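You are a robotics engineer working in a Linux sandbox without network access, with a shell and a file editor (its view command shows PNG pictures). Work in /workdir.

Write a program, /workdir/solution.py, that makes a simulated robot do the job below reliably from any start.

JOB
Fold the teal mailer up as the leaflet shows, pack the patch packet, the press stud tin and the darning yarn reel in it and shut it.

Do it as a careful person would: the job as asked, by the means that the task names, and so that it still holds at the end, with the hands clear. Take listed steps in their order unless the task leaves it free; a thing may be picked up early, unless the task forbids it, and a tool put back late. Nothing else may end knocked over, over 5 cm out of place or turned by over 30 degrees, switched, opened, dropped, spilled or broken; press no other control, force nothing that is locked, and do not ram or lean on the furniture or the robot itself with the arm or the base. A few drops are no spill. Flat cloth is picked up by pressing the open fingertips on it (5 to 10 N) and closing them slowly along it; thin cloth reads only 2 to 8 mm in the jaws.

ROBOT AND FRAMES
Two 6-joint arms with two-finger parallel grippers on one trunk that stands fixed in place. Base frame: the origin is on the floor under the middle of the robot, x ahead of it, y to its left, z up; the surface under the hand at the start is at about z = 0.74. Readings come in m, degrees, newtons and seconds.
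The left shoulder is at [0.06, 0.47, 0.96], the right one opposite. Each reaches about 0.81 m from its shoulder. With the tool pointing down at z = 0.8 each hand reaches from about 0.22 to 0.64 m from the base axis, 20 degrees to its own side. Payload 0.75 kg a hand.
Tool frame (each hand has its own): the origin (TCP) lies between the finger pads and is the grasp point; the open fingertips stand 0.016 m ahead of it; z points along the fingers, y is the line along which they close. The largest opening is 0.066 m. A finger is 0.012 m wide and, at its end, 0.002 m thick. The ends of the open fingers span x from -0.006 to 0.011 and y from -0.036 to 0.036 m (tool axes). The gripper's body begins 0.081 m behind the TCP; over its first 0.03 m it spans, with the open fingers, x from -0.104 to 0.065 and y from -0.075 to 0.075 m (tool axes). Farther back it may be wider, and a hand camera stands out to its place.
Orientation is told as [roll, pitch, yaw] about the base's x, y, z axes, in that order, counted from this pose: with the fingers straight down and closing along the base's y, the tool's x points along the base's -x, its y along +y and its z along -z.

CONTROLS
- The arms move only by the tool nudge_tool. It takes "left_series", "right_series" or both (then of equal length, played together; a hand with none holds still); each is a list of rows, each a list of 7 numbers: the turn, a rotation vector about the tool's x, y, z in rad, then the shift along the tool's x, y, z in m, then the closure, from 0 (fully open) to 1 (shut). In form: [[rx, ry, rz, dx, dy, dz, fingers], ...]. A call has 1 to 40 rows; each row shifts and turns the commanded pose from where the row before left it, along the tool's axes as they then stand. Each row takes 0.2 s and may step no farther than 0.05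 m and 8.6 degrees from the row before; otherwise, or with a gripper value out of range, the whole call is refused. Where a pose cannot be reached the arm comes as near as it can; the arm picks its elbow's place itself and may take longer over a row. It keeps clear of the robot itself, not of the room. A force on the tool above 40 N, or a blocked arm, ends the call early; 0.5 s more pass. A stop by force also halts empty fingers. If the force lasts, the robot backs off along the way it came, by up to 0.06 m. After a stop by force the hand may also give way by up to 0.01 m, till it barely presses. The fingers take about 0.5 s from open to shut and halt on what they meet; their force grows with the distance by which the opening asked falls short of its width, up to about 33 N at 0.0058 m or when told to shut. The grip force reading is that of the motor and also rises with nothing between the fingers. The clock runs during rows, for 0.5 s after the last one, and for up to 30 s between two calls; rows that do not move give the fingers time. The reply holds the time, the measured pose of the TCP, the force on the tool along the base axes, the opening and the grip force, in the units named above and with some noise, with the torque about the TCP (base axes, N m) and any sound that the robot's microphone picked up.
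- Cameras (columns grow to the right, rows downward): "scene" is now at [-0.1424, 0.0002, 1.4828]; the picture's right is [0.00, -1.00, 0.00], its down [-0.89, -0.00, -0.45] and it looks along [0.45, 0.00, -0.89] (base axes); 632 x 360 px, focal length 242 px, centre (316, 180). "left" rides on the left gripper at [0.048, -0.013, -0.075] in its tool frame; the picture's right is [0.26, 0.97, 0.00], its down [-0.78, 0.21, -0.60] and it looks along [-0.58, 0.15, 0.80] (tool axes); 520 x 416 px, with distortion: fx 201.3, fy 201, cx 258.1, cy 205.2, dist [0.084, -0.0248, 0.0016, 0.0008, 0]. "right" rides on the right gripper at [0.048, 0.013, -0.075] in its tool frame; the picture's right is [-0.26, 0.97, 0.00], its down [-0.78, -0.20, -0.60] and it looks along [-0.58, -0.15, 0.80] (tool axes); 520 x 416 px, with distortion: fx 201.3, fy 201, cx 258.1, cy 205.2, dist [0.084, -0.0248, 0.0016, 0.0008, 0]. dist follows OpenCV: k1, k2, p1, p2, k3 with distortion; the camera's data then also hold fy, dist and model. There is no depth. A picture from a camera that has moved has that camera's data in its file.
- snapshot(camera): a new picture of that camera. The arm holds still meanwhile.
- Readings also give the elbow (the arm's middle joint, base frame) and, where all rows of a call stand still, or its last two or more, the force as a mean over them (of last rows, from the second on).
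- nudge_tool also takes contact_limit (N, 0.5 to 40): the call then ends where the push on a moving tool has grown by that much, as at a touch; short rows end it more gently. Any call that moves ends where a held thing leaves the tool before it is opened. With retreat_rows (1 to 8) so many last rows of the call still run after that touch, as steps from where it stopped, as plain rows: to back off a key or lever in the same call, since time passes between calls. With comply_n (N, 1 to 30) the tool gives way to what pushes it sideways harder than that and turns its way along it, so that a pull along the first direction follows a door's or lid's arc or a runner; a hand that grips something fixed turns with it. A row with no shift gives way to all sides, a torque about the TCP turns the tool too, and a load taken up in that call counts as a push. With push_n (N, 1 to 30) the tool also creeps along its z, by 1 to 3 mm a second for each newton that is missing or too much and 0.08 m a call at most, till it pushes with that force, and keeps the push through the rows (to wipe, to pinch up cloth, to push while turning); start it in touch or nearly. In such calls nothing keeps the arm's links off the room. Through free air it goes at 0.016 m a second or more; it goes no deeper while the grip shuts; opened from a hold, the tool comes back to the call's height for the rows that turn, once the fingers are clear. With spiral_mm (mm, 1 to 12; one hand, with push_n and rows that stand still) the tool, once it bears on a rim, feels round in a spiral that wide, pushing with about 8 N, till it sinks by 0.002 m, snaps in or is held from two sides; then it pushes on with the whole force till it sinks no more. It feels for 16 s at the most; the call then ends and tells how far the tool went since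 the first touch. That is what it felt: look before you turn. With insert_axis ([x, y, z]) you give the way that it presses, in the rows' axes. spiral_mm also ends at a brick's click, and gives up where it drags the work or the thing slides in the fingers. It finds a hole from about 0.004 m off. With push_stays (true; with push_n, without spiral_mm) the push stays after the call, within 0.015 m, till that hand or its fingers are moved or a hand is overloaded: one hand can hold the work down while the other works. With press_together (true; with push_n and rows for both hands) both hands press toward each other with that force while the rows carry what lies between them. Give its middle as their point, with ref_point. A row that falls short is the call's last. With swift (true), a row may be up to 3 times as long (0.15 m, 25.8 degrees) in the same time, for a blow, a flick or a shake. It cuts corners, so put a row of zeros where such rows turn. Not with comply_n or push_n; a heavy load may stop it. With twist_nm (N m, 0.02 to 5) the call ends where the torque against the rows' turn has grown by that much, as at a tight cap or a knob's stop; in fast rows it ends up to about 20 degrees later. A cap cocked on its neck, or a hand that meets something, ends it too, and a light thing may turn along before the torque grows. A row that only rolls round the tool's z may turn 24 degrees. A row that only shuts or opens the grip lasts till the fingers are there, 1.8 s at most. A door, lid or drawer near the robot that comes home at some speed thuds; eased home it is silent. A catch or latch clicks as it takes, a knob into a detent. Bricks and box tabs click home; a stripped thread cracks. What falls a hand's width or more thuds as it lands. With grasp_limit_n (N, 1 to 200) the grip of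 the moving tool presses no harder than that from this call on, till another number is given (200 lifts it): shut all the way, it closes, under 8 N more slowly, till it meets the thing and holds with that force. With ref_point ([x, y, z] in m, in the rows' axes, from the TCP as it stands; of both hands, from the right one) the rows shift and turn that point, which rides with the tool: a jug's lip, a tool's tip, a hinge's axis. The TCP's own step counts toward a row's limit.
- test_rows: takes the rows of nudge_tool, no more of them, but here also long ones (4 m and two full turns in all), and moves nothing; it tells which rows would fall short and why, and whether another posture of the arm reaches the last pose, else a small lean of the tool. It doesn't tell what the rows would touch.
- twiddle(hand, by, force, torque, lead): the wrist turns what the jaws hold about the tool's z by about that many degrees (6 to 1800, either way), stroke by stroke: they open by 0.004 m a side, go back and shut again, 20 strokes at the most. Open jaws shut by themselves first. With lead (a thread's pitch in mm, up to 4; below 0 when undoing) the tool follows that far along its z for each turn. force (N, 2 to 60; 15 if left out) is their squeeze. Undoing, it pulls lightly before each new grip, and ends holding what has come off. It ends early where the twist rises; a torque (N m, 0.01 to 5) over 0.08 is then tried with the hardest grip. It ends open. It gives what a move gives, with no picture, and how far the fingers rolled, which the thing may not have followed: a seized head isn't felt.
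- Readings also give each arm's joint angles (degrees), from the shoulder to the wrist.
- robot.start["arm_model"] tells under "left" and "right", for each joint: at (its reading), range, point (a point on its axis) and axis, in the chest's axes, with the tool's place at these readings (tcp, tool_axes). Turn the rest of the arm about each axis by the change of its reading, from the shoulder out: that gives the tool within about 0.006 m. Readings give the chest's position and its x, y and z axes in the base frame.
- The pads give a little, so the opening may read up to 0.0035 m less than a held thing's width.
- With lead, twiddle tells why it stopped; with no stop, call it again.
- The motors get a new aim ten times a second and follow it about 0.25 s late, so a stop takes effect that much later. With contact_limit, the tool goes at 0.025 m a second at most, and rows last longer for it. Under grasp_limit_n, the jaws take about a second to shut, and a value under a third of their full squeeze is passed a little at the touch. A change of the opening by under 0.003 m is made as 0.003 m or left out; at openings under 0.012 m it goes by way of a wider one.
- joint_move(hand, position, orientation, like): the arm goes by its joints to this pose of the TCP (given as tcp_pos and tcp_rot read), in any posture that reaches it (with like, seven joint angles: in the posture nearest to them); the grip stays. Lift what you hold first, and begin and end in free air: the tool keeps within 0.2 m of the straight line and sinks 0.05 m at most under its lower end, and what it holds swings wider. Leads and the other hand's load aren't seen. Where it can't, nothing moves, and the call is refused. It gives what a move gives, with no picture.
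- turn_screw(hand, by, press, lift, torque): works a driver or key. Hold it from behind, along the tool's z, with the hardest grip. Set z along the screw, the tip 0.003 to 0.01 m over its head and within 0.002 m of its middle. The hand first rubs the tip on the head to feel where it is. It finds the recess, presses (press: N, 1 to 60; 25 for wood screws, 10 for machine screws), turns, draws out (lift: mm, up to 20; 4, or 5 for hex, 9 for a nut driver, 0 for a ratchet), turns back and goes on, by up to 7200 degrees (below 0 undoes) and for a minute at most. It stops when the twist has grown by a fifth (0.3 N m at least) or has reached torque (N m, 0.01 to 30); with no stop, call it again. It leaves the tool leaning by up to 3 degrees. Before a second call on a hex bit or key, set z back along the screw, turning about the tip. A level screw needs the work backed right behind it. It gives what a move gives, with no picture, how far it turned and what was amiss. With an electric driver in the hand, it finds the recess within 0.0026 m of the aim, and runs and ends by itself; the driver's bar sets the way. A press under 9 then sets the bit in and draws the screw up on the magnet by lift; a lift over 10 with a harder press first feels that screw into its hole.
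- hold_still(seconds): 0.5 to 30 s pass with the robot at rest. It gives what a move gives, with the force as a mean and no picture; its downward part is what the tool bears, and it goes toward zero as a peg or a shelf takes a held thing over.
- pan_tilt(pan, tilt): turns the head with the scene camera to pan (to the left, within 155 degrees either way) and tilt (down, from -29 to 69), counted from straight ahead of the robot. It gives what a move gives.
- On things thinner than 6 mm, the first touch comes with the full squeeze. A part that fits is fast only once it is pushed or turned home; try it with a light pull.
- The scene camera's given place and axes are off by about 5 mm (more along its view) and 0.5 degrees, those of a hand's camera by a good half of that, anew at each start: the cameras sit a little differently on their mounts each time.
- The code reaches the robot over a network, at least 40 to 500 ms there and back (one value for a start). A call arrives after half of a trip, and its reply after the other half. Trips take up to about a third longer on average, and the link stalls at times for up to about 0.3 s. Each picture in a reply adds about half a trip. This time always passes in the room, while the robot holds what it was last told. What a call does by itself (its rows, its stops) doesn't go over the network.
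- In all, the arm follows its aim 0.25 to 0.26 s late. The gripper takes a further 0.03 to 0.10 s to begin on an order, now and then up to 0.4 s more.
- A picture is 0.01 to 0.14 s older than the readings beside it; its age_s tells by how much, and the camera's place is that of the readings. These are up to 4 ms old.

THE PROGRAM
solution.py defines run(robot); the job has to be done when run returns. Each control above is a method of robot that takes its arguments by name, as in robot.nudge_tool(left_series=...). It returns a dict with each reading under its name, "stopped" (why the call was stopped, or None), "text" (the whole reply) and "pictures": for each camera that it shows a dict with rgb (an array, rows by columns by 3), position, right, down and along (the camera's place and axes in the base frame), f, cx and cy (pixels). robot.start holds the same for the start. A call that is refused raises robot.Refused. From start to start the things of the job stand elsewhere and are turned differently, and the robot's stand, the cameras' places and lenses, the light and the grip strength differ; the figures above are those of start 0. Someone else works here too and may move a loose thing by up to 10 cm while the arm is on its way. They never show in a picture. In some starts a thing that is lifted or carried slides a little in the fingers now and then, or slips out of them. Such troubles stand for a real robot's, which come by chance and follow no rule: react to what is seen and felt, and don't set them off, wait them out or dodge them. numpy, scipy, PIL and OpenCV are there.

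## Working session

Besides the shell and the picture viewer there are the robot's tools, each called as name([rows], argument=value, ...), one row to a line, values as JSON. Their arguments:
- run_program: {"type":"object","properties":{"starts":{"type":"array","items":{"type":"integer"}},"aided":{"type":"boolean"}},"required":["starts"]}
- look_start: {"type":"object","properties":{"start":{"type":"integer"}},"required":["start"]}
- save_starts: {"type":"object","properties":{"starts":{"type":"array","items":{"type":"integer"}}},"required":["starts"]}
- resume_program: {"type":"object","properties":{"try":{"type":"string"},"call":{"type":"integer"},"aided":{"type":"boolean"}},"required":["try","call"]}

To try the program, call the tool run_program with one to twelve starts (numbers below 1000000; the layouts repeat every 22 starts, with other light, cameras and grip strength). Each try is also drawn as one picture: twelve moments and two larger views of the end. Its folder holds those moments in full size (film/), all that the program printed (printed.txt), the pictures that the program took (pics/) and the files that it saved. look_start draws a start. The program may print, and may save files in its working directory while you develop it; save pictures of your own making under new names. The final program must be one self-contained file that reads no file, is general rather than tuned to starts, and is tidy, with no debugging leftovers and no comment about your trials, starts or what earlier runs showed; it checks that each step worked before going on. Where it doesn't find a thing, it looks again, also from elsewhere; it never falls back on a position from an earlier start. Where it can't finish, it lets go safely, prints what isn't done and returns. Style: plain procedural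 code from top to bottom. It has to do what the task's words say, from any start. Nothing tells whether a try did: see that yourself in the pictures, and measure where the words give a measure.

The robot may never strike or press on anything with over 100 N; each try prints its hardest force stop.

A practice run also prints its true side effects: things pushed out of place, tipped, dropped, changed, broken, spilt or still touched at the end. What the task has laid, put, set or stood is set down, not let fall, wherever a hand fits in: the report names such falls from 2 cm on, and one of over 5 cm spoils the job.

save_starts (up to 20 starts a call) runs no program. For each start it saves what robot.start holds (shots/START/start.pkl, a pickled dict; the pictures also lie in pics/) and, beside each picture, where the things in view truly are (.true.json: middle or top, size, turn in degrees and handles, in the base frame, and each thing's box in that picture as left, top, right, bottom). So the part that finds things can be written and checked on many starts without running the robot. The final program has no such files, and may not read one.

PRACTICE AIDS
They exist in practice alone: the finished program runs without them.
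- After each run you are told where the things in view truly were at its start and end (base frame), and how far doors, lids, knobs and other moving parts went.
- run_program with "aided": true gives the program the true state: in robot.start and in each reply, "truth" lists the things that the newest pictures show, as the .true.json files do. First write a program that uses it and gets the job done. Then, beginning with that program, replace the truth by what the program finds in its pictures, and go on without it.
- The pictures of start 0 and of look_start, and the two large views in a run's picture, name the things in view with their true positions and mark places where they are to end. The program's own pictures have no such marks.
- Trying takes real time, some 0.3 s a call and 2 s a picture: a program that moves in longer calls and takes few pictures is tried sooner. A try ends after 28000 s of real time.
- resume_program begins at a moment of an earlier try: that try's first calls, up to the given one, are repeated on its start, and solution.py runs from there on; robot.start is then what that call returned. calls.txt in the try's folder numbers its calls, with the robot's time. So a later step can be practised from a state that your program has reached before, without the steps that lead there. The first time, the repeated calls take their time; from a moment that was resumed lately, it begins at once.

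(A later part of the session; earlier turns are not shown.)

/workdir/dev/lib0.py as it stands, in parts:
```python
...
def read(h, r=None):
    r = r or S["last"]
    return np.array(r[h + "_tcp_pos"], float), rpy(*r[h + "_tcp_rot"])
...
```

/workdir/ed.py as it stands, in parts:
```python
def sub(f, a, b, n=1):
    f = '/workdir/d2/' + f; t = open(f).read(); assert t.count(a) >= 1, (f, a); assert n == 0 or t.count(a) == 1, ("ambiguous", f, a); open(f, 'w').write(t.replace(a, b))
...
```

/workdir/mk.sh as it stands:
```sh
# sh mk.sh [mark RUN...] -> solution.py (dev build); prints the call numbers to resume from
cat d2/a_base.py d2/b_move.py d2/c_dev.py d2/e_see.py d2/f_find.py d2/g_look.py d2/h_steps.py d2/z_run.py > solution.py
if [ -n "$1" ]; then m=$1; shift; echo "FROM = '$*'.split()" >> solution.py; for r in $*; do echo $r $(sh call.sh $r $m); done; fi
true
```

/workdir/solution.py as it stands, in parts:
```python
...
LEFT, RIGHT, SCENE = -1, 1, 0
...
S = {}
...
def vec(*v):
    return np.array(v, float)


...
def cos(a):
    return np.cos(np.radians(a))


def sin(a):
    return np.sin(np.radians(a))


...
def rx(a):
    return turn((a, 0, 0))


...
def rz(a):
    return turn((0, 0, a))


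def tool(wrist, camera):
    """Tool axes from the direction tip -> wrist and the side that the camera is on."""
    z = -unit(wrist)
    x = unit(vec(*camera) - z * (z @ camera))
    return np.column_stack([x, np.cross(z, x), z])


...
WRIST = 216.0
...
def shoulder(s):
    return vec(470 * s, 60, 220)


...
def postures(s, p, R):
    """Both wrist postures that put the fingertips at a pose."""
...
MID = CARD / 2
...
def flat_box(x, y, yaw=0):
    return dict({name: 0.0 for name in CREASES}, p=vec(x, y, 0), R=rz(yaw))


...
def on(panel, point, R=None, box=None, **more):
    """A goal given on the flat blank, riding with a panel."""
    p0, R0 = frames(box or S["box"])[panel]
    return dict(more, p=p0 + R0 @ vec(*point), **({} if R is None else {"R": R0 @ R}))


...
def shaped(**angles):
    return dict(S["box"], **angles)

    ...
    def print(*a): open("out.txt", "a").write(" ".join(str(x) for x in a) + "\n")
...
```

```bash
cd /workdir && grep -n "def on_tuck" -A32 runs/044_start6*/solution.py | head -70; ls runs/044_start6*; cat > /tmp/r.py <<'E'
dry=True
exec(open('/workdir/solution.py').read())
S["box"]=dict(flat_box(0,372),front=89,back=89,lid=2,tuck=55); 
def on_tuck(lid, angle, opening, d=27, x=20, a=(20,-4), tilt=-14,lids=(15,40), **more):
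    R = rx(tilt) @ rz(np.interp(lid, lids, a)) @ tool((0, 1, 0), (-1, 0, 0))
    first = vec(x, 216.4 + d * cos(angle), MID + d * sin(angle))
    return on("lid", first - R[:, 1] * np.sign(R[2, 1]) * opening / 2, R, box=shaped(lid=lid), gap=opening, **more)
for kw in (dict(), dict(x=15), dict(x=15,a=(26,-4)),dict(x=15,a=(26,0),lids=(20,50)), dict(x=20,a=(26,0),lids=(20,50))):
  print(kw)
  for lid,T,o in [(2,43,50),(4,75,50),(15,98,42),(20,110,32),(30,112,31),(40,112,31),(50,120,27),(57,120,27),(61,120,27),(70,120,27)]:
    g=on_tuck(lid,T,o,**kw); q=postures(LEFT,g["p"],g["R"])[0]
    print('  ',lid,T,g["p"],q,round(605-np.linalg.norm(g["p"]-WRIST*g["R"][:,2]-shoulder(LEFT))))
E
python3 /tmp/r.py
```

```text
1401:def on_tuck(lid, angle, opening, d=27, **more):
1402-    """A goal with one fingertip on the tuck flap, bent to this angle, and the other behind the lid."""
1403-    R = rx(-14) @ rz(np.interp(lid, (15, 40), (20, -4))) @ tool((0, 1, 0), (-1, 0, 0))
1404-    first = vec(15, 216.4 + d * cos(angle), MID + d * sin(angle))
1405-    return on("lid", first - R[:, 1] * np.sign(R[2, 1]) * opening / 2, R, box=shaped(lid=lid), gap=opening, **more)
1406-
1407-
1408-def tuck_in():
1409-    """Holds the tuck flap bent inward and swings the lid down until the flap is behind the front wall."""
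1410-    lid, start = S["box"]["lid"], S["box"]["tuck"] - 12
1411-    move({LEFT: [backed(on_tuck(lid, start, 50), 30, wrist=1), on_tuck(lid, start, 50), on_tuck(lid + 3, 75, 50, rows=2),
1412-                 on_tuck(15, 100, 42, rows=3), on_tuck(20, 114, 31, rows=3)]})
1413-    settle(LEFT)
1414-    dev_peek()
1415-    for lids in ((30, 40, 50), (58,), (69,)):
1416-        move({LEFT: [on_tuck(lid, 116, 30, rows=2) for lid in lids]})
1417-        settle(LEFT)
1418-        dev_peek()
1419-
1420-
1421-def press_lid():
1422-    """Eases the lid on with the outer finger, then presses it home with both."""
1423-    R = rx(38) @ tool((0, 0, 1), (-1, 0, 0))
1424-
1425-    def at(lid, r, h, opening, **more):
1426-        outer = on("lid", (15, 111.8 + r, -h), box=shaped(lid=lid))["p"]
1427-        return dict(more, R=R, gap=opening, p=outer + R[:, 1] * np.sign(-R[1, 1]) * opening / 2)
1428-
1429-    move({LEFT: [at(70, 90, 0, 50, rows=3), at(80, 90, 0, 50, rows=2), at(80, 90, 25, 50), at(80, 90, 25, 0, rows=3)]})
1430-    dev_peek()
1431-    move({LEFT: [at(80, 92, 0, 0), at(92, 92, 0, 0, rows=4, push=-5 * UP)]})
1432-    wait(4)
1433-    dev_peek()
calls.txt
film
film.png
log.pkl
out.txt
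pics
printed.txt
res.pkl
solution.py
state.pkl
{}
   2 43 [ 20.  430.8 177.6] [ 45.   64.   11.2  23.3  98.3 -38. ] -4
   4 75 [ 20.  419.7 164.5] [ 46.2  53.4  34.2  21.6  85.2 -42.3] 11
   15 98 [ 20.  397.7 150.6] [ 50.9  40.8  59.8  13.8  64.4 -43.4] 53
   20 110 [ 20.  387.9 142.5] [ 54.4  40.1  61.5   5.4  63.2 -38. ] 57
   30 112 [ 20.  374.3 133.7] [ 61.1  41.3  61.2 -11.3  65.6 -26. ] 56
   40 112 [ 20.  362.1 123.4] [ 67.3  45.4  57.9 -25.9  72.3 -14.7] 49
   50 120 [ 20.  354.  109.1] [ 71.4  44.5  66.4 -38.   66.4  -2.5] 68
   57 120 [ 20.  348.4  99.8] [ 74.1  45.1  70.4 -46.9  64.9   6.6] 78
   61 120 [ 20.  345.8  94.2] [ 75.5  46.   72.1 -51.9  64.8  11.9] 83
   70 120 [ 20.  341.3  81.1] [ 78.3  49.2  74.4 -62.6  66.5  22.9] 89
{'x': 15}
   2 43 [ 15.  430.8 177.6] [ 44.6  61.9  15.3  23.2  96.6 -39.1] 0
   4 75 [ 15.  419.7 164.5] [ 45.9  51.8  37.3  21.6  83.9 -43.1] 15
   15 98 [ 15.  397.7 150.6] [ 50.6  39.8  61.5  14.   63.7 -44. ] 56
   20 110 [ 15.  387.9 142.5] [ 54.1  39.2  63.3   5.5  62.4 -38.5] 61
   30 112 [ 15.  374.3 133.7] [ 60.9  40.2  63.1 -11.3  64.7 -26.1] 60
   40 112 [ 15.  362.1 123.4] [ 67.1  44.3  60.  -26.   71.3 -14.5] 53
   50 120 [ 15.  354.  109.1] [ 71.2  43.5  68.3 -38.3  65.6  -2.1] 73
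   57 120 [ 15.  348.4  99.8] [ 73.9  44.2  72.2 -47.2  64.2   7.2] 83
   61 120 [ 15.  345.8  94.2] [ 75.3  45.1  73.9 -52.3  64.1  12.5] 88
   70 120 [ 15.  341.3  81.1] [ 78.2  48.4  76.2 -63.   66.   23.7] 94
{'x': 15, 'a': (26, -4)}
   2 43 [ 15.  430.8 177.6] [ 43.3  50.5  39.2  27.6  81.5 -45.7] 17
   4 75 [ 15.  419.7 164.5] [ 44.5  46.3  49.3  26.7  74.3 -48. ] 32
   15 98 [ 15.  397.7 150.6] [ 49.1  36.7  68.8  20.3  56.  -49.5] 74
   20 110 [ 15.  387.9 142.5] [ 53.   36.5  69.2   9.8  55.7 -42.1] 75
   30 112 [ 15.  374.3 133.7] [ 60.4  38.6  66.3 -10.1  61.  -26.9] 68
   40 112 [ 15.  362.1 123.4] [ 67.1  44.3  60.  -26.   71.3 -14.5] 53
   50 120 [ 15.  354.  109.1] [ 71.2  43.5  68.3 -38.3  65.6  -2.1] 73
   57 120 [ 15.  348.4  99.8] [ 73.9  44.2  72.2 -47.2  64.2   7.2] 83
   61 120 [ 15.  345.8  94.2] [ 75.3  45.1  73.9 -52.3  64.1  12.5] 88
   70 120 [ 15.  341.3  81.1] [ 78.2  48.4  76.2 -63.   66.   23.7] 94
{'x': 15, 'a': (26, 0), 'lids': (20, 50)}
   2 43 [ 15.  430.8 177.6] [ 43.3  50.5  39.2  27.6  81.5 -45.7] 17
   4 75 [ 15.  419.7 164.5] [ 44.5  46.3  49.3  26.7  74.3 -48. ] 32
   15 98 [ 15.  397.7 150.6] [ 49.1  36.7  68.8  20.3  56.  -49.5] 74
   20 110 [ 15.  387.9 142.5] [ 51.5  33.8  75.7  16.6  48.  -48.4] 93
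   30 112 [ 15.  374.3 133.7] [ 58.2  33.2  77.4  -4.2  46.9 -31.9] 97
   40 112 [ 15.  362.1 123.4] [ 64.9  35.3  76.9 -23.9  51.  -14.6] 96
   50 120 [ 15.  354.  109.1] [ 70.7  40.6  73.6 -39.   59.4  -0.8] 87
   57 120 [ 15.  348.4  99.8] [ 73.5  41.5  77.4 -49.   58.3   9.4] 97
   61 120 [ 15.  345.8  94.2] [ 74.9  42.5  79.  -54.6  58.5  15.1] 102
   70 120 [ 15.  341.3  81.1] [ 77.9  45.9  81.2 -66.2  61.1  27. ] 109
{'x': 20, 'a': (26, 0), 'lids': (20, 50)}
   2 43 [ 20.  430.8 177.6] [ 43.6  51.9  36.4  27.4  82.5 -44.8] 14
   4 75 [ 20.  419.7 164.5] [ 44.9  47.4  47.3  26.5  75.  -47.2] 29
   15 98 [ 20.  397.7 150.6] [ 49.5  37.5  67.3  20.   56.4 -48.9] 70
   20 110 [ 20.  387.9 142.5] [ 51.8  34.6  74.4  16.2  48.5 -47.7] 89
   30 112 [ 20.  374.3 133.7] [ 58.5  34.   75.9  -4.3  47.6 -31.6] 93
   40 112 [ 20.  362.1 123.4] [ 65.1  36.2  75.4 -23.7  51.7 -14.7] 92
   50 120 [ 20.  354.  109.1] [ 70.9  41.5  71.9 -38.7  60.1  -1.2] 82
   57 120 [ 20.  348.4  99.8] [ 73.6  42.4  75.8 -48.6  58.9   8.8] 93
   61 120 [ 20.  345.8  94.2] [ 75.1  43.3  77.4 -54.1  59.1  14.4] 97
   70 120 [ 20.  341.3  81.1] [ 78.   46.7  79.6 -65.7  61.5  26.2] 104
```

```bash
cd /workdir && python3 - <<'E'
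exec(open('ed.py').read())
sub('h_steps.py','np.interp(lid, (15, 40), (20, -4))','np.interp(lid, (8, 42), (27, -4))')
E
sh mk.sh && python3 d2/dry.py 2>&1 | tail -12; python3 d2/fake.py | tail -3
```

```text
  f1194-1199 pinch:967 hands=20(@0) Lfing=0(tuck@3) Lreach=20
  f1200-1218 crease_tuck:1403 Lbody=10(rail/front@18) Lplat=-4
  f1226-1231 let_go:977 Lfing=3(tuck@0)
== tuck 348
  f1232-1236 back_tray:1393 Rbody=12(rail/Rwing@0) Rfing=-2(back@2)
  f1237-1268 tuck_in:1424 hands=24(@17) Lbody=17(cam/tuck@25) Lfing=-9(tuck@27) Lreach=15
  f1272-1276 tuck_in:1430 Lplat=16
  f1277-1279 tuck_in:1430 Lplat=8
  f1280-1289 press_lid:1444 Lplat=9
  f1290-1295 press_lid:1446 Lplat=17
  f1296-1324 press_lid:1449 Rfing=4(back@0) Rjoint=7(q1=60@2)
== shut 373
   . darning yarn reel gap 32.7 yaw -30.0
#95 press_lid t528 p [  1.2 364.8   0.1] r [0.  0.1 0.1] front=92 back=91 lid=90 tuck=90 Lwing=90 Rwing=90 ERR [ 0.1 -0.1  0.1] [ 0.1 -0.   0. ] tuck-9 n 207
== MARK shut t 528.2000000000011
```

run_program(starts=[4,0,7,14,13,2,9,17], aided=true)

```text
start 4: the program ran to its end; ended at 717 s after 439 calls; force stops 2, the hardest at 40 N; side effects: none; picture: runs/045_start4/film.png
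truly, at the start (base frame, m): teal mailer middle [0.355, -0.039, 0.741], turned -57.0 degrees; patch packet middle [0.396, 0.232, 0.749], turned -19.0 degrees; teal mailer inside top [0.359, -0.037, 0.743], turned -57.0 degrees; press stud tin middle [0.302, -0.26, 0.75], turned -53.0 degrees; darning yarn reel middle [0.446, -0.346, 0.755], turned -65.0 degrees; teal mailer right inner wall middle [0.457, -0.196, 0.741], turned to 0.0 degrees (shut 90.0, open 0.0); teal mailer right front ear middle [0.349, -0.179, 0.741], turned to -0.0 degrees (shut 90.0, open 0.0); teal mailer right wall top middle [0.44, -0.169, 0.741], turned to 0.0 degrees (shut 90.0, open 0.0); teal mailer right outer wall middle [0.422, -0.142, 0.741], turned to -0.0 degrees (shut 90.0, open 0.0); teal mailer left outer wall middle [0.289, 0.063, 0.741], turned to -0.0 degrees (shut 90.0, open 0.0); teal mailer left wall top middle [0.271, 0.09, 0.741], turned to 0.0 degrees (shut 90.0, open 0.0); teal mailer right back ear middle [0.486, -0.09, 0.741], turned to 0.0 degrees (shut 90.0, open 0.0); teal mailer left inner wall middle [0.254, 0.117, 0.741], turned to 0.0 degrees (shut 90.0, open 0.0); teal mailer left front ear middle [0.225, 0.011, 0.741], turned to -0.0 degrees (shut 90.0, open 0.0); teal mailer left back ear middle [0.362, 0.1, 0.741], turned to 0.0 degrees (shut 90.0, open 0.0); teal mailer front wall middle [0.286, -0.085, 0.741], turned to 0.0 degrees (shut 90.0, open 0.0)
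truly, at the end (base frame, m): teal mailer middle [0.384, -0.002, 0.741], turned -97.0 degrees; teal mailer right front ear middle [0.342, -0.088, 0.769], turned to 89.5 degrees (shut 90.0, open 0.0); teal mailer right wall top middle [0.372, -0.092, 0.8], turned to 90.3 degrees (shut 90.0, open 0.0); teal mailer right lid wing middle [0.374, -0.083, 0.776], turned to 92.1 degrees (shut 90.0, open 0.0); teal mailer right outer wall middle [0.372, -0.095, 0.771], turned to 89.5 degrees (shut 90.0, open 0.0); teal mailer front wall middle [0.33, 0.005, 0.77], turned to 89.4 degrees (shut 90.0, open 0.0); teal mailer tuck flap middle [0.333, 0.004, 0.769], turned to 88.1 degrees (shut 90.0, open 0.0); teal mailer lid middle [0.384, -0.002, 0.797], turned to 91.5 degrees (shut 90.0, open 0.0); teal mailer back wall middle [0.437, -0.009, 0.771], turned to 91.0 degrees (shut 90.0, open 0.0); teal mailer left wall top middle [0.396, 0.087, 0.8], turned to 88.8 degrees (shut 90.0, open 0.0); teal mailer left inner wall middle [0.395, 0.083, 0.771], turned to 90.5 degrees (shut 90.0, open 0.0); teal mailer left outer wall middle [0.396, 0.091, 0.771], turned to 89.5 degrees (shut 90.0, open 0.0)
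truly, parts that move: teal mailer right inner wall turns from 90 (shut) to 0 (open) degrees: 0 at the start, 0 to 110.1 on the way, 89 at the end; teal mailer right front ear turns from 90 (shut) to 0 (open) degrees: -0 at the start, -1.1 to 161.8 on the way, 89.5 at the end; teal mailer right wall top turns from 90 (shut) to 0 (open) degrees: 0 at the start, 0 to 93.1 on the way, 90.3 at the end; teal mailer right outer wall turns from 90 (shut) to 0 (open) degrees: -0 at the start, -1.2 to 90 on the way, 89.5 at the end; teal mailer left outer wall turns from 90 (shut) to 0 (open) degrees: -0 at the start, -1.2 to 90.3 on the way, 89.5 at the end; teal mailer left wall top turns from 90 (shut) to 0 (open) degrees: 0 at the start, 0 to 98.8 on the way, 88.8 at the end; teal mailer right back ear turns from 90 (shut) to 0 (open) degrees: 0 at the start, -28 to 165.9 on the way, 89.5 at the end; teal mailer left inner wall turns from 90 (shut) to 0 (open) degrees: 0 at the start, 0 to 100 on the way, 90.5 at the end

start 0: the program ran to its end; ended at 722 s after 352 calls; force stops 0; side effects: none; picture: runs/045_start0/film.png
truly, at the start (base frame, m): teal mailer middle [0.367, -0.061, 0.741], turned -109.0 degrees; patch packet middle [0.491, 0.206, 0.749], turned 33.0 degrees; teal mailer inside top [0.371, -0.063, 0.743], turned -109.0 degrees; press stud tin middle [0.392, -0.326, 0.75], turned -70.0 degrees; darning yarn reel middle [0.536, -0.29, 0.755], turned -91.0 degrees; teal mailer left front ear middle [0.326, 0.072, 0.741], turned to -0.0 degrees (shut 90.0, open 0.0); teal mailer left outer wall middle [0.406, 0.054, 0.741], turned to -0.0 degrees (shut 90.0, open 0.0); teal mailer front wall middle [0.289, -0.035, 0.741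], turned to 0.0 degrees (shut 90.0, open 0.0); teal mailer left wall top middle [0.417, 0.085, 0.741], turned to 0.0 degrees (shut 90.0, open 0.0); teal mailer left inner wall middle [0.427, 0.115, 0.741], turned to 0.0 degrees (shut 90.0, open 0.0); teal mailer left back ear middle [0.481, 0.02, 0.741], turned to 0.0 degrees (shut 90.0, open 0.0); teal mailer right back ear middle [0.408, -0.195, 0.741], turned to 0.0 degrees (shut 90.0, open 0.0); teal mailer back wall middle [0.446, -0.088, 0.741], turned to -0.0 degrees (shut 90.0, open 0.0); teal mailer right inner wall middle [0.307, -0.238, 0.741], turned to 0.0 degrees (shut 90.0, open 0.0); teal mailer right lid wing middle [0.49, -0.212, 0.741], turned to 0.0 degrees (shut 90.0, open 0.0); teal mailer right wall top middle [0.317, -0.208, 0.741], turned to 0.0 degrees (shut 90.0, open 0.0)
truly, at the end (base frame, m): teal mailer middle [0.37, -0.002, 0.741], turned -93.0 degrees; press stud tin middle [0.396, -0.042, 0.753], turned -27.0 degrees; darning yarn reel middle [0.357, -0.006, 0.758], turned -82.0 degrees; teal mailer right wall top middle [0.365, -0.092, 0.8], turned to 86.8 degrees (shut 90.0, open 0.0); teal mailer left wall top middle [0.375, 0.088, 0.799], turned to 93.5 degrees (shut 90.0, open 0.0); teal mailer right outer wall middle [0.365, -0.096, 0.771], turned to 89.5 degrees (shut 90.0, open 0.0); teal mailer right inner wall middle [0.365, -0.089, 0.771], turned to 92.4 degrees (shut 90.0, open 0.0); teal mailer right lid wing middle [0.366, -0.082, 0.776], turned to 97.0 degrees (shut 90.0, open 0.0); teal mailer left outer wall middle [0.375, 0.091, 0.771], turned to 89.5 degrees (shut 90.0, open 0.0); teal mailer left inner wall middle [0.374, 0.084, 0.771], turned to 85.8 degrees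 (shut 90.0, open 0.0); teal mailer lid middle [0.37, -0.002, 0.797], turned to 91.5 degrees (shut 90.0, open 0.0); teal mailer front wall middle [0.315, 0.001, 0.77], turned to 89.3 degrees (shut 90.0, open 0.0); teal mailer tuck flap middle [0.318, 0.001, 0.769], turned to 88.1 degrees (shut 90.0, open 0.0); teal mailer back wall middle [0.423, -0.005, 0.771], turned to 91.1 degrees (shut 90.0, open 0.0)
truly, parts that move: teal mailer left front ear turns from 90 (shut) to 0 (open) degrees: -0 at the start, -0 to 168.3 on the way, 89.5 at the end; teal mailer left outer wall turns from 90 (shut) to 0 (open) degrees: -0 at the start, -1.1 to 90.2 on the way, 89.5 at the end; teal mailer front wall turns from 90 (shut) to 0 (open) degrees: 0 at the start, -4.1 to 90.9 on the way, 89.3 at the end; teal mailer left wall top turns from 90 (shut) to 0 (open) degrees: 0 at the start, 0 to 98.7 on the way, 93.5 at the end; teal mailer left inner wall turns from 90 (shut) to 0 (open) degrees: 0 at the start, 0 to 99.5 on the way, 85.8 at the end; teal mailer left back ear turns from 90 (shut) to 0 (open) degrees: 0 at the start, -27.6 to 162.9 on the way, 89.5 at the end; teal mailer right back ear turns from 90 (shut) to 0 (open) degrees: 0 at the start, -27.6 to 162.1 on the way, 89.5 at the end; teal mailer back wall turns from 90 (shut) to 0 (open) degrees: -0 at the start, -0.8 to 147.5 on the way, 91.1 at the end

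start 7: the program ran to its end; ended at 635 s after 394 calls; force stops 0; side effects: none; picture: runs/045_start7/film.png
truly, at the start (base frame, m): teal mailer middle [0.335, 0.022, 0.741], turned -109.0 degrees; patch packet middle [0.462, 0.277, 0.749], turned -20.0 degrees; teal mailer inside top [0.338, 0.021, 0.743], turned -109.0 degrees; press stud tin middle [0.37, -0.267, 0.75], turned -89.0 degrees; darning yarn reel middle [0.539, -0.222, 0.755], turned -57.0 degrees; teal mailer right wall top middle [0.284, -0.124, 0.741], turned to 0.0 degrees (shut 90.0, open 0.0); teal mailer right inner wall middle [0.273, -0.154, 0.741], turned to 0.0 degrees (shut 90.0, open 0.0); teal mailer right outer wall middle [0.294, -0.094, 0.741], turned to -0.0 degrees (shut 90.0, open 0.0); teal mailer right back ear middle [0.374, -0.112, 0.741], turned to 0.0 degrees (shut 90.0, open 0.0); teal mailer right front ear middle [0.22, -0.059, 0.741], turned to -0.0 degrees (shut 90.0, open 0.0); teal mailer right lid wing middle [0.457, -0.13, 0.741], turned to 0.0 degrees (shut 90.0, open 0.0); teal mailer back wall middle [0.413, -0.005, 0.741], turned to -0.0 degrees (shut 90.0, open 0.0); teal mailer lid middle [0.49, -0.032, 0.741], turned to -0.0 degrees (shut 90.0, open 0.0); teal mailer front wall middle [0.257, 0.049, 0.741], turned to 0.0 degrees (shut 90.0, open 0.0); teal mailer left front ear middle [0.295, 0.156, 0.741], turned to -0.0 degrees (shut 90.0, open 0.0); teal mailer left outer wall middle [0.375, 0.138, 0.741], turned to -0.0 degrees (shut 90.0, open 0.0)
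truly, at the end (base frame, m): teal mailer middle [0.37, -0.002, 0.741], turned -90.0 degrees; press stud tin middle [0.396, -0.037, 0.753], turned -42.0 degrees; darning yarn reel middle [0.36, -0.006, 0.758], turned -57.0 degrees; teal mailer right wall top middle [0.371, -0.092, 0.799], turned to 94.7 degrees (shut 90.0, open 0.0); teal mailer left wall top middle [0.369, 0.089, 0.799], turned to 90.7 degrees (shut 90.0, open 0.0); teal mailer right outer wall middle [0.371, -0.095, 0.771], turned to 89.6 degrees (shut 90.0, open 0.0); teal mailer right front ear middle [0.34, -0.092, 0.769], turned to 89.5 degrees (shut 90.0, open 0.0); teal mailer left outer wall middle [0.369, 0.092, 0.771], turned to 89.5 degrees (shut 90.0, open 0.0); teal mailer right inner wall middle [0.371, -0.088, 0.77], turned to 84.6 degrees (shut 90.0, open 0.0); teal mailer right lid wing middle [0.371, -0.082, 0.776], turned to 93.8 degrees (shut 90.0, open 0.0); teal mailer left inner wall middle [0.369, 0.085, 0.771], turned to 88.6 degrees (shut 90.0, open 0.0); teal mailer lid middle [0.371, -0.002, 0.797], turned to 91.5 degrees (shut 90.0, open 0.0); teal mailer front wall middle [0.316, -0.002, 0.77], turned to 89.4 degrees (shut 90.0, open 0.0); teal mailer tuck flap middle [0.319, -0.002, 0.769], turned to 88.1 degrees (shut 90.0, open 0.0); teal mailer back wall middle [0.423, -0.001, 0.771], turned to 91.1 degrees (shut 90.0, open 0.0)
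truly, parts that move: teal mailer right wall top turns from 90 (shut) to 0 (open) degrees: 0 at the start, 0 to 94.8 on the way, 94.7 at the end; teal mailer right inner wall turns from 90 (shut) to 0 (open) degrees: 0 at the start, 0 to 109.7 on the way, 84.6 at the end; teal mailer right outer wall turns from 90 (shut) to 0 (open) degrees: -0 at the start, -1.2 to 89.9 on the way, 89.6 at the end; teal mailer right back ear turns from 90 (shut) to 0 (open) degrees: 0 at the start, -13.2 to 163.6 on the way, 89.5 at the end; teal mailer right front ear turns from 90 (shut) to 0 (open) degrees: -0 at the start, -1.8 to 162.8 on the way, 89.5 at the end; teal mailer right lid wing turns from 90 (shut) to 0 (open) degrees: 0 at the start, -1.3 to 162.7 on the way, 93.8 at the end; teal mailer back wall turns from 90 (shut) to 0 (open) degrees: -0 at the start, -0.6 to 148.1 on the way, 91.1 at the end; teal mailer lid turns from 90 (shut) to 0 (open) degrees: -0 at the start, -2.8 to 91.5 on the way, 91.5 at the end

start 14: the program ran to its end; ended at 360 s after 224 calls; force stops 3, the hardest at 41 N; side effects: mk box front is still touched; mk box right inner is still touched; picture: runs/045_start14/film.png
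truly, at the start (base frame, m): teal mailer middle [0.319, -0.002, 0.741], turned -103.0 degrees; patch packet middle [0.366, 0.281, 0.749], turned -36.0 degrees; teal mailer inside top [0.323, -0.003, 0.743], turned -103.0 degrees; press stud tin middle [0.385, -0.347, 0.75], turned -53.0 degrees; darning yarn reel middle [0.54, -0.263, 0.755], turned -99.0 degrees; teal mailer front wall middle [0.239, 0.017, 0.741], turned to -0.0 degrees (shut 90.0, open 0.0); teal mailer left front ear middle [0.266, 0.127, 0.741], turned to -0.0 degrees (shut 90.0, open 0.0); teal mailer left outer wall middle [0.347, 0.117, 0.741], turned to -0.0 degrees (shut 90.0, open 0.0); teal mailer right back ear middle [0.372, -0.132, 0.741], turned to 0.0 degrees (shut 90.0, open 0.0); teal mailer right lid wing middle [0.456, -0.141, 0.741], turned to 0.0 degrees (shut 90.0, open 0.0); teal mailer right inner wall middle [0.276, -0.184, 0.741], turned to 0.0 degrees (shut 90.0, open 0.0); teal mailer left wall top middle [0.355, 0.148, 0.741], turned to 0.0 degrees (shut 90.0, open 0.0); teal mailer back wall middle [0.4, -0.022, 0.741], turned to -0.0 degrees (shut 90.0, open 0.0); teal mailer right wall top middle [0.283, -0.153, 0.741], turned to 0.0 degrees (shut 90.0, open 0.0); teal mailer left back ear middle [0.425, 0.089, 0.741], turned to 0.0 degrees (shut 90.0, open 0.0); teal mailer right front ear middle [0.213, -0.094, 0.741], turned to -0.0 degrees (shut 90.0, open 0.0)
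truly, at the end (base frame, m): teal mailer middle [0.395, 0.011, 0.742], turned -84.0 degrees; patch packet middle [0.365, 0.322, 0.749], turned -36.0 degrees; teal mailer inside top [0.399, 0.012, 0.743], turned -84.0 degrees; press stud tin middle [0.385, -0.347, 0.75], turned -53.0 degrees; darning yarn reel middle [0.54, -0.263, 0.755], turned -99.0 degrees; teal mailer right inner wall middle [0.406, -0.094, 0.795], turned to 54.2 degrees (shut 90.0, open 0.0); teal mailer front wall middle [0.34, 0.006, 0.77], turned to 88.3 degrees (shut 90.0, open 0.0); teal mailer right front ear middle [0.373, -0.08, 0.77], turned to 92.0 degrees (shut 90.0, open 0.0); teal mailer right wall top middle [0.409, -0.123, 0.784], turned to 67.8 degrees (shut 90.0, open 0.0); teal mailer left front ear middle [0.355, 0.096, 0.77], turned to 93.9 degrees (shut 90.0, open 0.0); teal mailer right outer wall middle [0.407, -0.103, 0.761], turned to 42.5 degrees (shut 90.0, open 0.0); teal mailer right lid wing middle [0.466, -0.085, 0.852], turned to 1.1 degrees (shut 90.0, open 0.0); teal mailer left outer wall middle [0.383, 0.133, 0.742], turned to 0.6 degrees (shut 90.0, open 0.0); teal mailer back wall middle [0.451, 0.017, 0.771], turned to 85.0 degrees (shut 90.0, open 0.0); teal mailer lid middle [0.456, 0.017, 0.852], turned to 2.4 degrees (shut 90.0, open 0.0); teal mailer left lid wing middle [0.445, 0.12, 0.853], turned to 1.2 degrees (shut 90.0, open 0.0)
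truly, parts that move: teal mailer front wall turns from 90 (shut) to 0 (open) degrees: -0 at the start, -3.5 to 90.7 on the way, 88.3 at the end; teal mailer left front ear turns from 90 (shut) to 0 (open) degrees: -0 at the start, -0 to 165.2 on the way, 93.9 at the end; teal mailer left outer wall turns from 90 (shut) to 0 (open) degrees: -0 at the start, -1.2 to 12.2 on the way, 0.6 at the end; teal mailer right back ear turns from 90 (shut) to 0 (open) degrees: 0 at the start, -27.8 to 161.7 on the way, 88.6 at the end; teal mailer right lid wing turns from 90 (shut) to 0 (open) degrees: 0 at the start, 0 to 1.1 on the way, 1.1 at the end; teal mailer right inner wall turns from 90 (shut) to 0 (open) degrees: 0 at the start, 0 to 110.4 on the way, 54.2 at the end; teal mailer left wall top turns from 90 (shut) to 0 (open) degrees: 0 at the start, 0 to 0 on the way, 0 at the end; teal mailer back wall turns from 90 (shut) to 0 (open) degrees: -0 at the start, -0.4 to 148.1 on the way, 85 at the end

start 13: the program ran to its end; ended at 661 s after 371 calls; force stops 0; side effects: none; picture: runs/045_start13/film.png
truly, at the start (base frame, m): teal mailer middle [0.388, -0.088, 0.741], turned -116.0 degrees; patch packet middle [0.32, 0.172, 0.749], turned -24.0 degrees; teal mailer inside top [0.392, -0.09, 0.743], turned -116.0 degrees; press stud tin middle [0.386, -0.326, 0.75], turned -91.0 degrees; darning yarn reel middle [0.466, -0.327, 0.755], turned -108.0 degrees; teal mailer left front ear middle [0.365, 0.05, 0.741], turned to -0.0 degrees (shut 90.0, open 0.0); teal mailer front wall middle [0.314, -0.051, 0.741], turned to 0.0 degrees (shut 90.0, open 0.0); teal mailer right lid wing middle [0.491, -0.253, 0.741], turned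 to 0.0 degrees (shut 90.0, open 0.0); teal mailer right back ear middle [0.412, -0.226, 0.741], turned to 0.0 degrees (shut 90.0, open 0.0); teal mailer left outer wall middle [0.442, 0.022, 0.741], turned to -0.0 degrees (shut 90.0, open 0.0); teal mailer right inner wall middle [0.306, -0.255, 0.741], turned to 0.0 degrees (shut 90.0, open 0.0); teal mailer left wall top middle [0.456, 0.051, 0.741], turned to 0.0 degrees (shut 90.0, open 0.0); teal mailer right wall top middle [0.32, -0.227, 0.741], turned to 0.0 degrees (shut 90.0, open 0.0); teal mailer right front ear middle [0.265, -0.154, 0.741], turned to -0.0 degrees (shut 90.0, open 0.0); teal mailer left inner wall middle [0.47, 0.08, 0.741], turned to 0.0 degrees (shut 90.0, open 0.0); teal mailer right outer wall middle [0.334, -0.198, 0.741], turned to -0.0 degrees (shut 90.0, open 0.0)
truly, at the end (base frame, m): teal mailer middle [0.369, -0.005, 0.741], turned -92.0 degrees; darning yarn reel middle [0.351, -0.009, 0.758], turned -99.0 degrees; teal mailer left wall top middle [0.372, 0.086, 0.799], turned to 92.6 degrees (shut 90.0, open 0.0); teal mailer right wall top middle [0.366, -0.095, 0.799], turned to 90.5 degrees (shut 90.0, open 0.0); teal mailer left outer wall middle [0.373, 0.089, 0.771], turned to 89.5 degrees (shut 90.0, open 0.0); teal mailer right outer wall middle [0.366, -0.098, 0.771], turned to 89.5 degrees (shut 90.0, open 0.0); teal mailer left inner wall middle [0.372, 0.082, 0.771], turned to 86.7 degrees (shut 90.0, open 0.0); teal mailer right inner wall middle [0.366, -0.091, 0.771], turned to 88.8 degrees (shut 90.0, open 0.0); teal mailer right lid wing middle [0.367, -0.085, 0.776], turned to 94.7 degrees (shut 90.0, open 0.0); teal mailer lid middle [0.37, -0.005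, 0.797], turned to 91.5 degrees (shut 90.0, open 0.0); teal mailer front wall middle [0.315, -0.003, 0.77], turned to 89.4 degrees (shut 90.0, open 0.0); teal mailer tuck flap middle [0.318, -0.003, 0.769], turned to 88.1 degrees (shut 90.0, open 0.0)
truly, parts that move: teal mailer left front ear turns from 90 (shut) to 0 (open) degrees: -0 at the start, -0 to 165 on the way, 89.5 at the end; teal mailer front wall turns from 90 (shut) to 0 (open) degrees: 0 at the start, -3.8 to 90.6 on the way, 89.4 at the end; teal mailer right lid wing turns from 90 (shut) to 0 (open) degrees: 0 at the start, 0 to 162.5 on the way, 94.7 at the end; teal mailer right back ear turns from 90 (shut) to 0 (open) degrees: 0 at the start, -12.9 to 162 on the way, 89.5 at the end; teal mailer left outer wall turns from 90 (shut) to 0 (open) degrees: -0 at the start, -1.2 to 90.4 on the way, 89.5 at the end; teal mailer right inner wall turns from 90 (shut) to 0 (open) degrees: 0 at the start, 0 to 110 on the way, 88.8 at the end; teal mailer left wall top turns from 90 (shut) to 0 (open) degrees: 0 at the start, -0.1 to 98.8 on the way, 92.6 at the end; teal mailer right wall top turns from 90 (shut) to 0 (open) degrees: 0 at the start, 0 to 95 on the way, 90.5 at the end

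start 2: the program ran to its end; ended at 536 s after 355 calls; force stops 0; side effects: none; picture: runs/045_start2/film.png
truly, at the start (base frame, m): teal mailer middle [0.352, -0.029, 0.741], turned -116.0 degrees; patch packet middle [0.298, 0.24, 0.749], turned -32.0 degrees; teal mailer inside top [0.356, -0.03, 0.743], turned -116.0 degrees; press stud tin middle [0.314, -0.279, 0.75], turned -78.0 degrees; darning yarn reel middle [0.455, -0.293, 0.755], turned -68.0 degrees; teal mailer left front ear middle [0.329, 0.109, 0.741], turned to -0.0 degrees (shut 90.0, open 0.0); teal mailer left outer wall middle [0.406, 0.082, 0.741], turned to -0.0 degrees (shut 90.0, open 0.0); teal mailer left wall top middle [0.42, 0.111, 0.741], turned to 0.0 degrees (shut 90.0, open 0.0); teal mailer left inner wall middle [0.434, 0.139, 0.741], turned to 0.0 degrees (shut 90.0, open 0.0); teal mailer front wall middle [0.278, 0.008, 0.741], turned to 0.0 degrees (shut 90.0, open 0.0); teal mailer left back ear middle [0.476, 0.038, 0.741], turned to 0.0 degrees (shut 90.0, open 0.0); teal mailer back wall middle [0.427, -0.065, 0.741], turned to -0.0 degrees (shut 90.0, open 0.0); teal mailer right back ear middle [0.376, -0.166, 0.741], turned to 0.0 degrees (shut 90.0, open 0.0); teal mailer right lid wing middle [0.455, -0.194, 0.741], turned to 0.0 degrees (shut 90.0, open 0.0); teal mailer right inner wall middle [0.27, -0.196, 0.741], turned to 0.0 degrees (shut 90.0, open 0.0); teal mailer right wall top middle [0.284, -0.168, 0.741], turned to 0.0 degrees (shut 90.0, open 0.0)
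truly, at the end (base frame, m): teal mailer middle [0.37, -0.005, 0.741], turned -89.0 degrees; patch packet middle [0.379, 0.033, 0.752], turned -179.0 degrees; teal mailer inside top [0.374, -0.005, 0.743], turned -89.0 degrees; press stud tin middle [0.392, -0.039, 0.753], turned 26.0 degrees; darning yarn reel middle [0.636, -0.66, 0.757], turned -71.0 degrees; teal mailer right lid wing middle [0.425, -0.107, 0.853], turned to 1.4 degrees (shut 90.0, open 0.0); teal mailer right wall top middle [0.372, -0.095, 0.8], turned to 82.8 degrees (shut 90.0, open 0.0); teal mailer right outer wall middle [0.372, -0.098, 0.771], turned to 89.6 degrees (shut 90.0, open 0.0); teal mailer right inner wall middle [0.372, -0.091, 0.772], turned to 96.4 degrees (shut 90.0, open 0.0); teal mailer left lid wing middle [0.422, 0.099, 0.853], turned to 1.3 degrees (shut 90.0, open 0.0); teal mailer tuck flap middle [0.423, -0.004, 0.93], turned to 0.0 degrees (shut 90.0, open 0.0); teal mailer right front ear middle [0.342, -0.095, 0.769], turned to 89.5 degrees (shut 90.0, open 0.0); teal mailer lid middle [0.424, -0.004, 0.852], turned to 1.2 degrees (shut 90.0, open 0.0); teal mailer left wall top middle [0.369, 0.085, 0.799], turned to 92.0 degrees (shut 90.0, open 0.0); teal mailer left outer wall middle [0.369, 0.089, 0.771], turned to 89.5 degrees (shut 90.0, open 0.0); teal mailer back wall middle [0.425, -0.004, 0.771], turned to 89.5 degrees (shut 90.0, open 0.0)
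truly, parts that move: teal mailer left front ear turns from 90 (shut) to 0 (open) degrees: -0 at the start, -0 to 164.8 on the way, 89.5 at the end; teal mailer left outer wall turns from 90 (shut) to 0 (open) degrees: -0 at the start, -1.2 to 90.4 on the way, 89.5 at the end; teal mailer left wall top turns from 90 (shut) to 0 (open) degrees: 0 at the start, 0 to 98.8 on the way, 92 at the end; teal mailer left inner wall turns from 90 (shut) to 0 (open) degrees: 0 at the start, 0 to 98.9 on the way, 87.3 at the end; teal mailer front wall turns from 90 (shut) to 0 (open) degrees: 0 at the start, -3.9 to 91.1 on the way, 90.7 at the end; teal mailer left back ear turns from 90 (shut) to 0 (open) degrees: 0 at the start, -29.2 to 165.2 on the way, 89.6 at the end; teal mailer back wall turns from 90 (shut) to 0 (open) degrees: -0 at the start, -0.7 to 148.5 on the way, 89.5 at the end; teal mailer right back ear turns from 90 (shut) to 0 (open) degrees: 0 at the start, -29.2 to 162.6 on the way, 89.5 at the end

start 9: the program ran to its end; ended at 660 s after 383 calls; force stops 0; side effects: none; picture: runs/045_start9/film.png
truly, at the start (base frame, m): teal mailer middle [0.392, -0.013, 0.741], turned -88.0 degrees; patch packet middle [0.471, 0.255, 0.749], turned 14.0 degrees; teal mailer inside top [0.396, -0.013, 0.743], turned -88.0 degrees; press stud tin middle [0.294, -0.229, 0.75], turned -127.0 degrees; darning yarn reel middle [0.562, -0.241, 0.755], turned -114.0 degrees; teal mailer right inner wall middle [0.398, -0.2, 0.741], turned to 0.0 degrees (shut 90.0, open 0.0); teal mailer right wall top middle [0.397, -0.168, 0.741], turned to 0.0 degrees (shut 90.0, open 0.0); teal mailer right outer wall middle [0.396, -0.136,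 0.741], turned to -0.0 degrees (shut 90.0, open 0.0); teal mailer right front ear middle [0.314, -0.129, 0.741], turned to -0.0 degrees (shut 90.0, open 0.0); teal mailer right back ear middle [0.477, -0.124, 0.741], turned to 0.0 degrees (shut 90.0, open 0.0); teal mailer left front ear middle [0.307, 0.098, 0.741], turned to -0.0 degrees (shut 90.0, open 0.0); teal mailer front wall middle [0.309, -0.016, 0.741], turned to 0.0 degrees (shut 90.0, open 0.0); teal mailer left outer wall middle [0.388, 0.109, 0.741], turned to -0.0 degrees (shut 90.0, open 0.0); teal mailer left wall top middle [0.387, 0.141, 0.741], turned to 0.0 degrees (shut 90.0, open 0.0); teal mailer left inner wall middle [0.386, 0.173, 0.741], turned to 0.0 degrees (shut 90.0, open 0.0); teal mailer right lid wing middle [0.56, -0.111, 0.741], turned to 0.0 degrees (shut 90.0, open 0.0)
truly, at the end (base frame, m): teal mailer middle [0.382, -0.01, 0.741], turned -96.0 degrees; press stud tin middle [0.406, -0.05, 0.753], turned -13.0 degrees; darning yarn reel middle [0.417, -0.01, 0.758], turned -128.0 degrees; teal mailer right wall top middle [0.373, -0.1, 0.8], turned to 88.6 degrees (shut 90.0, open 0.0); teal mailer left wall top middle [0.391, 0.08, 0.8], turned to 90.0 degrees (shut 90.0, open 0.0); teal mailer right outer wall middle [0.372, -0.103, 0.771], turned to 89.5 degrees (shut 90.0, open 0.0); teal mailer right inner wall middle [0.373, -0.096, 0.771], turned to 90.7 degrees (shut 90.0, open 0.0); teal mailer right lid wing middle [0.375, -0.089, 0.776], turned to 95.9 degrees (shut 90.0, open 0.0); teal mailer left inner wall middle [0.391, 0.076, 0.771], turned to 89.2 degrees (shut 90.0, open 0.0); teal mailer lid middle [0.383, -0.01, 0.797], turned to 91.5 degrees (shut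 90.0, open 0.0); teal mailer front wall middle [0.328, -0.004, 0.77], turned to 89.4 degrees (shut 90.0, open 0.0); teal mailer tuck flap middle [0.331, -0.005, 0.769], turned to 88.1 degrees (shut 90.0, open 0.0); teal mailer back wall middle [0.435, -0.015, 0.771], turned to 91.0 degrees (shut 90.0, open 0.0)
truly, parts that move: teal mailer right inner wall turns from 90 (shut) to 0 (open) degrees: 0 at the start, 0 to 110.3 on the way, 90.7 at the end; teal mailer right wall top turns from 90 (shut) to 0 (open) degrees: 0 at the start, 0 to 96.5 on the way, 88.6 at the end; teal mailer right outer wall turns from 90 (shut) to 0 (open) degrees: -0 at the start, -1.3 to 90.4 on the way, 89.5 at the end; teal mailer right front ear turns from 90 (shut) to 0 (open) degrees: -0 at the start, -1.3 to 163.5 on the way, 89.5 at the end; teal mailer right back ear turns from 90 (shut) to 0 (open) degrees: 0 at the start, -15.1 to 162.6 on the way, 89.5 at the end; teal mailer left front ear turns from 90 (shut) to 0 (open) degrees: -0 at the start, -0 to 164.8 on the way, 89.5 at the end; teal mailer front wall turns from 90 (shut) to 0 (open) degrees: 0 at the start, -4.6 to 91 on the way, 89.4 at the end; teal mailer left outer wall turns from 90 (shut) to 0 (open) degrees: -0 at the start, -1.3 to 90.2 on the way, 89.5 at the end

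start 17: the program ran to its end; ended at 632 s after 359 calls; force stops 0; side effects: none; picture: runs/045_start17/film.png
truly, at the start (base frame, m): teal mailer middle [0.37, -0.042, 0.741], turned -80.0 degrees; patch packet middle [0.534, 0.172, 0.749], turned -36.0 degrees; teal mailer inside top [0.374, -0.041, 0.743], turned -80.0 degrees; press stud tin middle [0.391, -0.327, 0.75], turned -79.0 degrees; darning yarn reel middle [0.517, -0.311, 0.755], turned -90.0 degrees; teal mailer right inner wall middle [0.403, -0.225, 0.741], turned to 0.0 degrees (shut 90.0, open 0.0); teal mailer right wall top middle [0.397, -0.194, 0.741], turned to 0.0 degrees (shut 90.0, open 0.0); teal mailer left front ear middle [0.269, 0.055, 0.741], turned to -0.0 degrees (shut 90.0, open 0.0); teal mailer left outer wall middle [0.348, 0.079, 0.741], turned to -0.0 degrees (shut 90.0, open 0.0); teal mailer right outer wall middle [0.392, -0.162, 0.741], turned to -0.0 degrees (shut 90.0, open 0.0); teal mailer left wall top middle [0.342, 0.111, 0.741], turned to 0.0 degrees (shut 90.0, open 0.0); teal mailer right front ear middle [0.31, -0.168, 0.741], turned to -0.0 degrees (shut 90.0, open 0.0); teal mailer front wall middle [0.288, -0.057, 0.741], turned to 0.0 degrees (shut 90.0, open 0.0); teal mailer left inner wall middle [0.337, 0.142, 0.741], turned to 0.0 degrees (shut 90.0, open 0.0); teal mailer right back ear middle [0.47, -0.139, 0.741], turned to 0.0 degrees (shut 90.0, open 0.0); teal mailer left back ear middle [0.43, 0.084, 0.741], turned to 0.0 degrees (shut 90.0, open 0.0)
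truly, at the end (base frame, m): teal mailer middle [0.371, -0.017, 0.741], turned -93.0 degrees; press stud tin middle [0.395, -0.054, 0.753], turned -38.0 degrees; darning yarn reel middle [0.356, -0.018, 0.758], turned -79.0 degrees; teal mailer right wall top middle [0.366, -0.107, 0.799], turned to 91.0 degrees (shut 90.0, open 0.0); teal mailer right outer wall middle [0.366, -0.11, 0.771], turned to 89.5 degrees (shut 90.0, open 0.0); teal mailer left wall top middle [0.375, 0.073, 0.799], turned to 90.5 degrees (shut 90.0, open 0.0); teal mailer right inner wall middle [0.367, -0.103, 0.771], turned to 88.3 degrees (shut 90.0, open 0.0); teal mailer right lid wing middle [0.368, -0.096, 0.776], turned to 98.1 degrees (shut 90.0, open 0.0); teal mailer left inner wall middle [0.375, 0.07, 0.771], turned to 88.8 degrees (shut 90.0, open 0.0); teal mailer lid middle [0.371, -0.017, 0.797], turned to 91.5 degrees (shut 90.0, open 0.0); teal mailer front wall middle [0.317, -0.014, 0.77], turned to 89.3 degrees (shut 90.0, open 0.0); teal mailer tuck flap middle [0.32, -0.014, 0.769], turned to 88.1 degrees (shut 90.0, open 0.0); teal mailer back wall middle [0.424, -0.019, 0.771], turned to 91.1 degrees (shut 90.0, open 0.0)
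truly, parts that move: teal mailer right inner wall turns from 90 (shut) to 0 (open) degrees: 0 at the start, 0 to 109.9 on the way, 88.3 at the end; teal mailer right wall top turns from 90 (shut) to 0 (open) degrees: 0 at the start, 0 to 91.3 on the way, 91 at the end; teal mailer left front ear turns from 90 (shut) to 0 (open) degrees: -0 at the start, -0 to 166.8 on the way, 89.5 at the end; teal mailer left outer wall turns from 90 (shut) to 0 (open) degrees: -0 at the start, -1.3 to 90.4 on the way, 89.5 at the end; teal mailer right outer wall turns from 90 (shut) to 0 (open) degrees: -0 at the start, -1.3 to 90.4 on the way, 89.5 at the end; teal mailer left wall top turns from 90 (shut) to 0 (open) degrees: 0 at the start, 0 to 98.8 on the way, 90.5 at the end; teal mailer right front ear turns from 90 (shut) to 0 (open) degrees: -0 at the start, -1.7 to 164 on the way, 89.5 at the end; teal mailer front wall turns from 90 (shut) to 0 (open) degrees: 0 at the start, -3.1 to 90.5 on the way, 89.3 at the end
```

```bash
cd /workdir; sh key.sh 045
```

```text
045_start0 flips:0 [cal] slide.. [both] b148/9 [walls] b87/-2 e14.3 [lbe] b83/3 e14.5 [lfe] b83/4 e14.3 [rbe] b85/3 e14.3 [rfe] b85/4 gap:8.5:8.5 b86 t77/0 click:2 [rwall] b88/4 gap:8.5:8.5 b88 t0/0 click:2 [lwall] b90/4 in1.0 [packet] in1.0 [tin] in1.0 [reel] [creased] w95,97 l5 t0 [wings] l3 t56 [tuck] l50 t113 l58 t113 l65 t113 l70 t112 l92 t88 [shut t721.5]
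045_start13 flips:0 [cal] slide... [both] b148/9 [walls] b88/-5 e14.0 [lbe] b85/0 e14.0 [lfe] b84/0 e14.0 [rbe] b85/0 e14.0 [rfe] b85/0 gap:8.6:8.8 b87 t80/0 click:2 [rwall] b88/0 gap:8.8:9.0 b89 t91/0 click:2 [lwall] b89/0 in0.96 [packet] in1.0 [tin] in0.88 [reel] [creased] w96,95 l0 t0 [wings] l0 t56 [tuck] l51 t107 l60 t106 l60 t106 
  !!Trouble: the tuck flap is caught on the front wall
  [trouble] l52 t110 l59 t111 l66 t110 l72 t109 l92 t88 [shut t660.1]
045_start14 flips:0 [cal] slide.. [both] b148/9 [walls] b87/-3 e14.4 [lbe] b85/2 e14.1 [lfe] b84/2 e14.1 [rbe] b85/2 e15.0 [rfe] b84/2 gap:8.7:8.7 b85 t72/0 
  !!Trouble: the right wall does not stay rolled
  [trouble] b85/2 
  !!>> stopped in row 32 (right hand): the force on the tool passed its limit at 41 N (the readings are from after
  
  !!Trouble: a move was cut short
  [trouble] b85/2 
  !!>> stopped in row 32 (right hand): the force on the tool passed its limit at 40 N (the readings are from after
  
  !!Trouble: a move was cut short
  [trouble] b85/2 
  !!>> stopped in row 33 (right hand): the force on the tool passed its limit at 40 N (the readings are from after
  
  !!Trouble: a move was cut short
  [trouble] 
  !!NOT DONE rwall
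 
045_start17 flips:0 [cal] slide..... [both] b148/10 [walls] b87/-4 e13.9 [lbe] b86/0 e14.3 [lfe] b85/0 e14.1 [rbe] b84/0 e15.5 [rfe] b84/0 gap:8.7:8.8 b85 t80/0 click:2 [rwall] b88/0 gap:8.7:8.8 b89 t91/0 click:2 [lwall] b89/0 in1.0 [packet] in1.0 [tin] in1.0 [reel] [creased] w93,98 l0 t0 [wings] l0 t55 [tuck] l53 t110 l60 t111 l68 t106 l72 t104 l92 t88 [shut t631.3]
045_start2 flips:0 [cal] slide... [both] b148/8 [walls] b88/-3 e14.2 [lbe] b86/0 e14.4 [lfe] b84/0 e13.8 [rbe] b85/0 e14.2 [rfe] b85/0 gap:8.6:8.6 b86 t72/0 click:2 [rwall] b88/0 gap:8.6:9.0 b89 t0/0 click:2 [lwall] b90/0 in0.86 [packet] in1.0 [tin] 
  !!>> stopped in row 7 (right hand): the held thing left the tool; the commanded pose is now the measured one
  
  !!Trouble: the right hand lost its grip
  [trouble] 
  !!Trouble: the darning yarn reel is not in sight
  [trouble] 
  !!Trouble: the darning yarn reel is not in sight
  [trouble] 
  !!Trouble: the darning yarn reel is not in sight
  [trouble] 
  !!NOT DONE reel
 
045_start4 flips:0 [cal] slide... [both] b148/8 [walls] b87/-3 e13.9 [lbe] b85/0 e14.2 [lfe] b84/0 e12.3 [rbe] b85/0 e13.9 [rfe] b84/0 gap:8.6:8.6 b85 t74/0 click:2 [rwall] b88/0 gap:8.6:8.6 b88 t90/0 click:2 [lwall] b89/0 in1.0 [packet] in1.0 [tin] in1.0 [reel] [creased] w93,92 l0 t0 [wings] l0 t55 [tuck] l51 t114 l58 t115 l65 t115 l70 t114 l91 t88 
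  !!Trouble: the lid does not stay shut
  [trouble] l91 t88 l91 t88 l91 t88 l91 t88 l92 t88 
  !!Trouble: the lid does not stay shut
  [trouble] 
  !!>> stopped in row 3 (left hand): the force on the tool passed its limit at 40 N (the readings are from after t
  
  !!Trouble: a move was cut short
  [trouble] 
  !!>> stopped in row 3 (right hand): the force on the tool passed its limit at 40 N (the readings are from after 
  
  !!Trouble: a move was cut short
  [trouble] 
  !!NOT DONE shut
 
045_start7 flips:0 [cal] slide..... 
  !!>> right hand out of reach, approached as far as the arm can: row 1 (row 1: the arm would meet the robot's bod
  
  !!Trouble: a move was cut short
  [trouble] 
  !!>> right hand out of reach, approached as far as the arm can: row 35 (row 35: the arm would meet the robot's b
  [both] b148/8 [walls] b87/-3 e12.4 [lbe] b85/0 e13.9 [lfe] b84/0 e14.3 [rbe] b85/0 e14.6 [rfe] b85/0 gap:9.0:9.0 b88 t80/0 click:2 [rwall] b88/0 gap:8.7:8.7 b88 t94/0 click:2 [lwall] b89/0 in0.71 [packet] in1.0 [tin] in1.0 [reel] [creased] w95,94 l0 t0 [wings] l0 t56 [tuck] l52 t112 l58 t114 l66 t113 l71 t112 l92 t88 [shut t634.9]
045_start9 flips:0 [cal] slide.. [both] b149/7 [walls] b87/-2 e14.0 [lbe] b84/0 e13.8 [lfe] b84/0 e14.0 [rbe] b85/0 e14.3 [rfe] b85/0 gap:8.4:8.4 b86 t70/0 click:0 
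  !!Trouble: the right wall does not lock
  [trouble] b86/0 gap:8.6:8.6 b86 t77/0 click:2 [rwall] b88/0 gap:8.4:8.4 b88 t0/0 click:2 [lwall] b89/0 in1.0 [packet] in1.0 [tin] in1.0 [reel] [creased] w95,96 l0 t0 [wings] l2 t55 [tuck] l52 t109 l60 t108 l68 t106 l73 t103 
  !!>> stopped in row 10 (left hand): the held thing left the tool; the commanded pose is now the measured one
  l92 t88 [shut t659.9]
```

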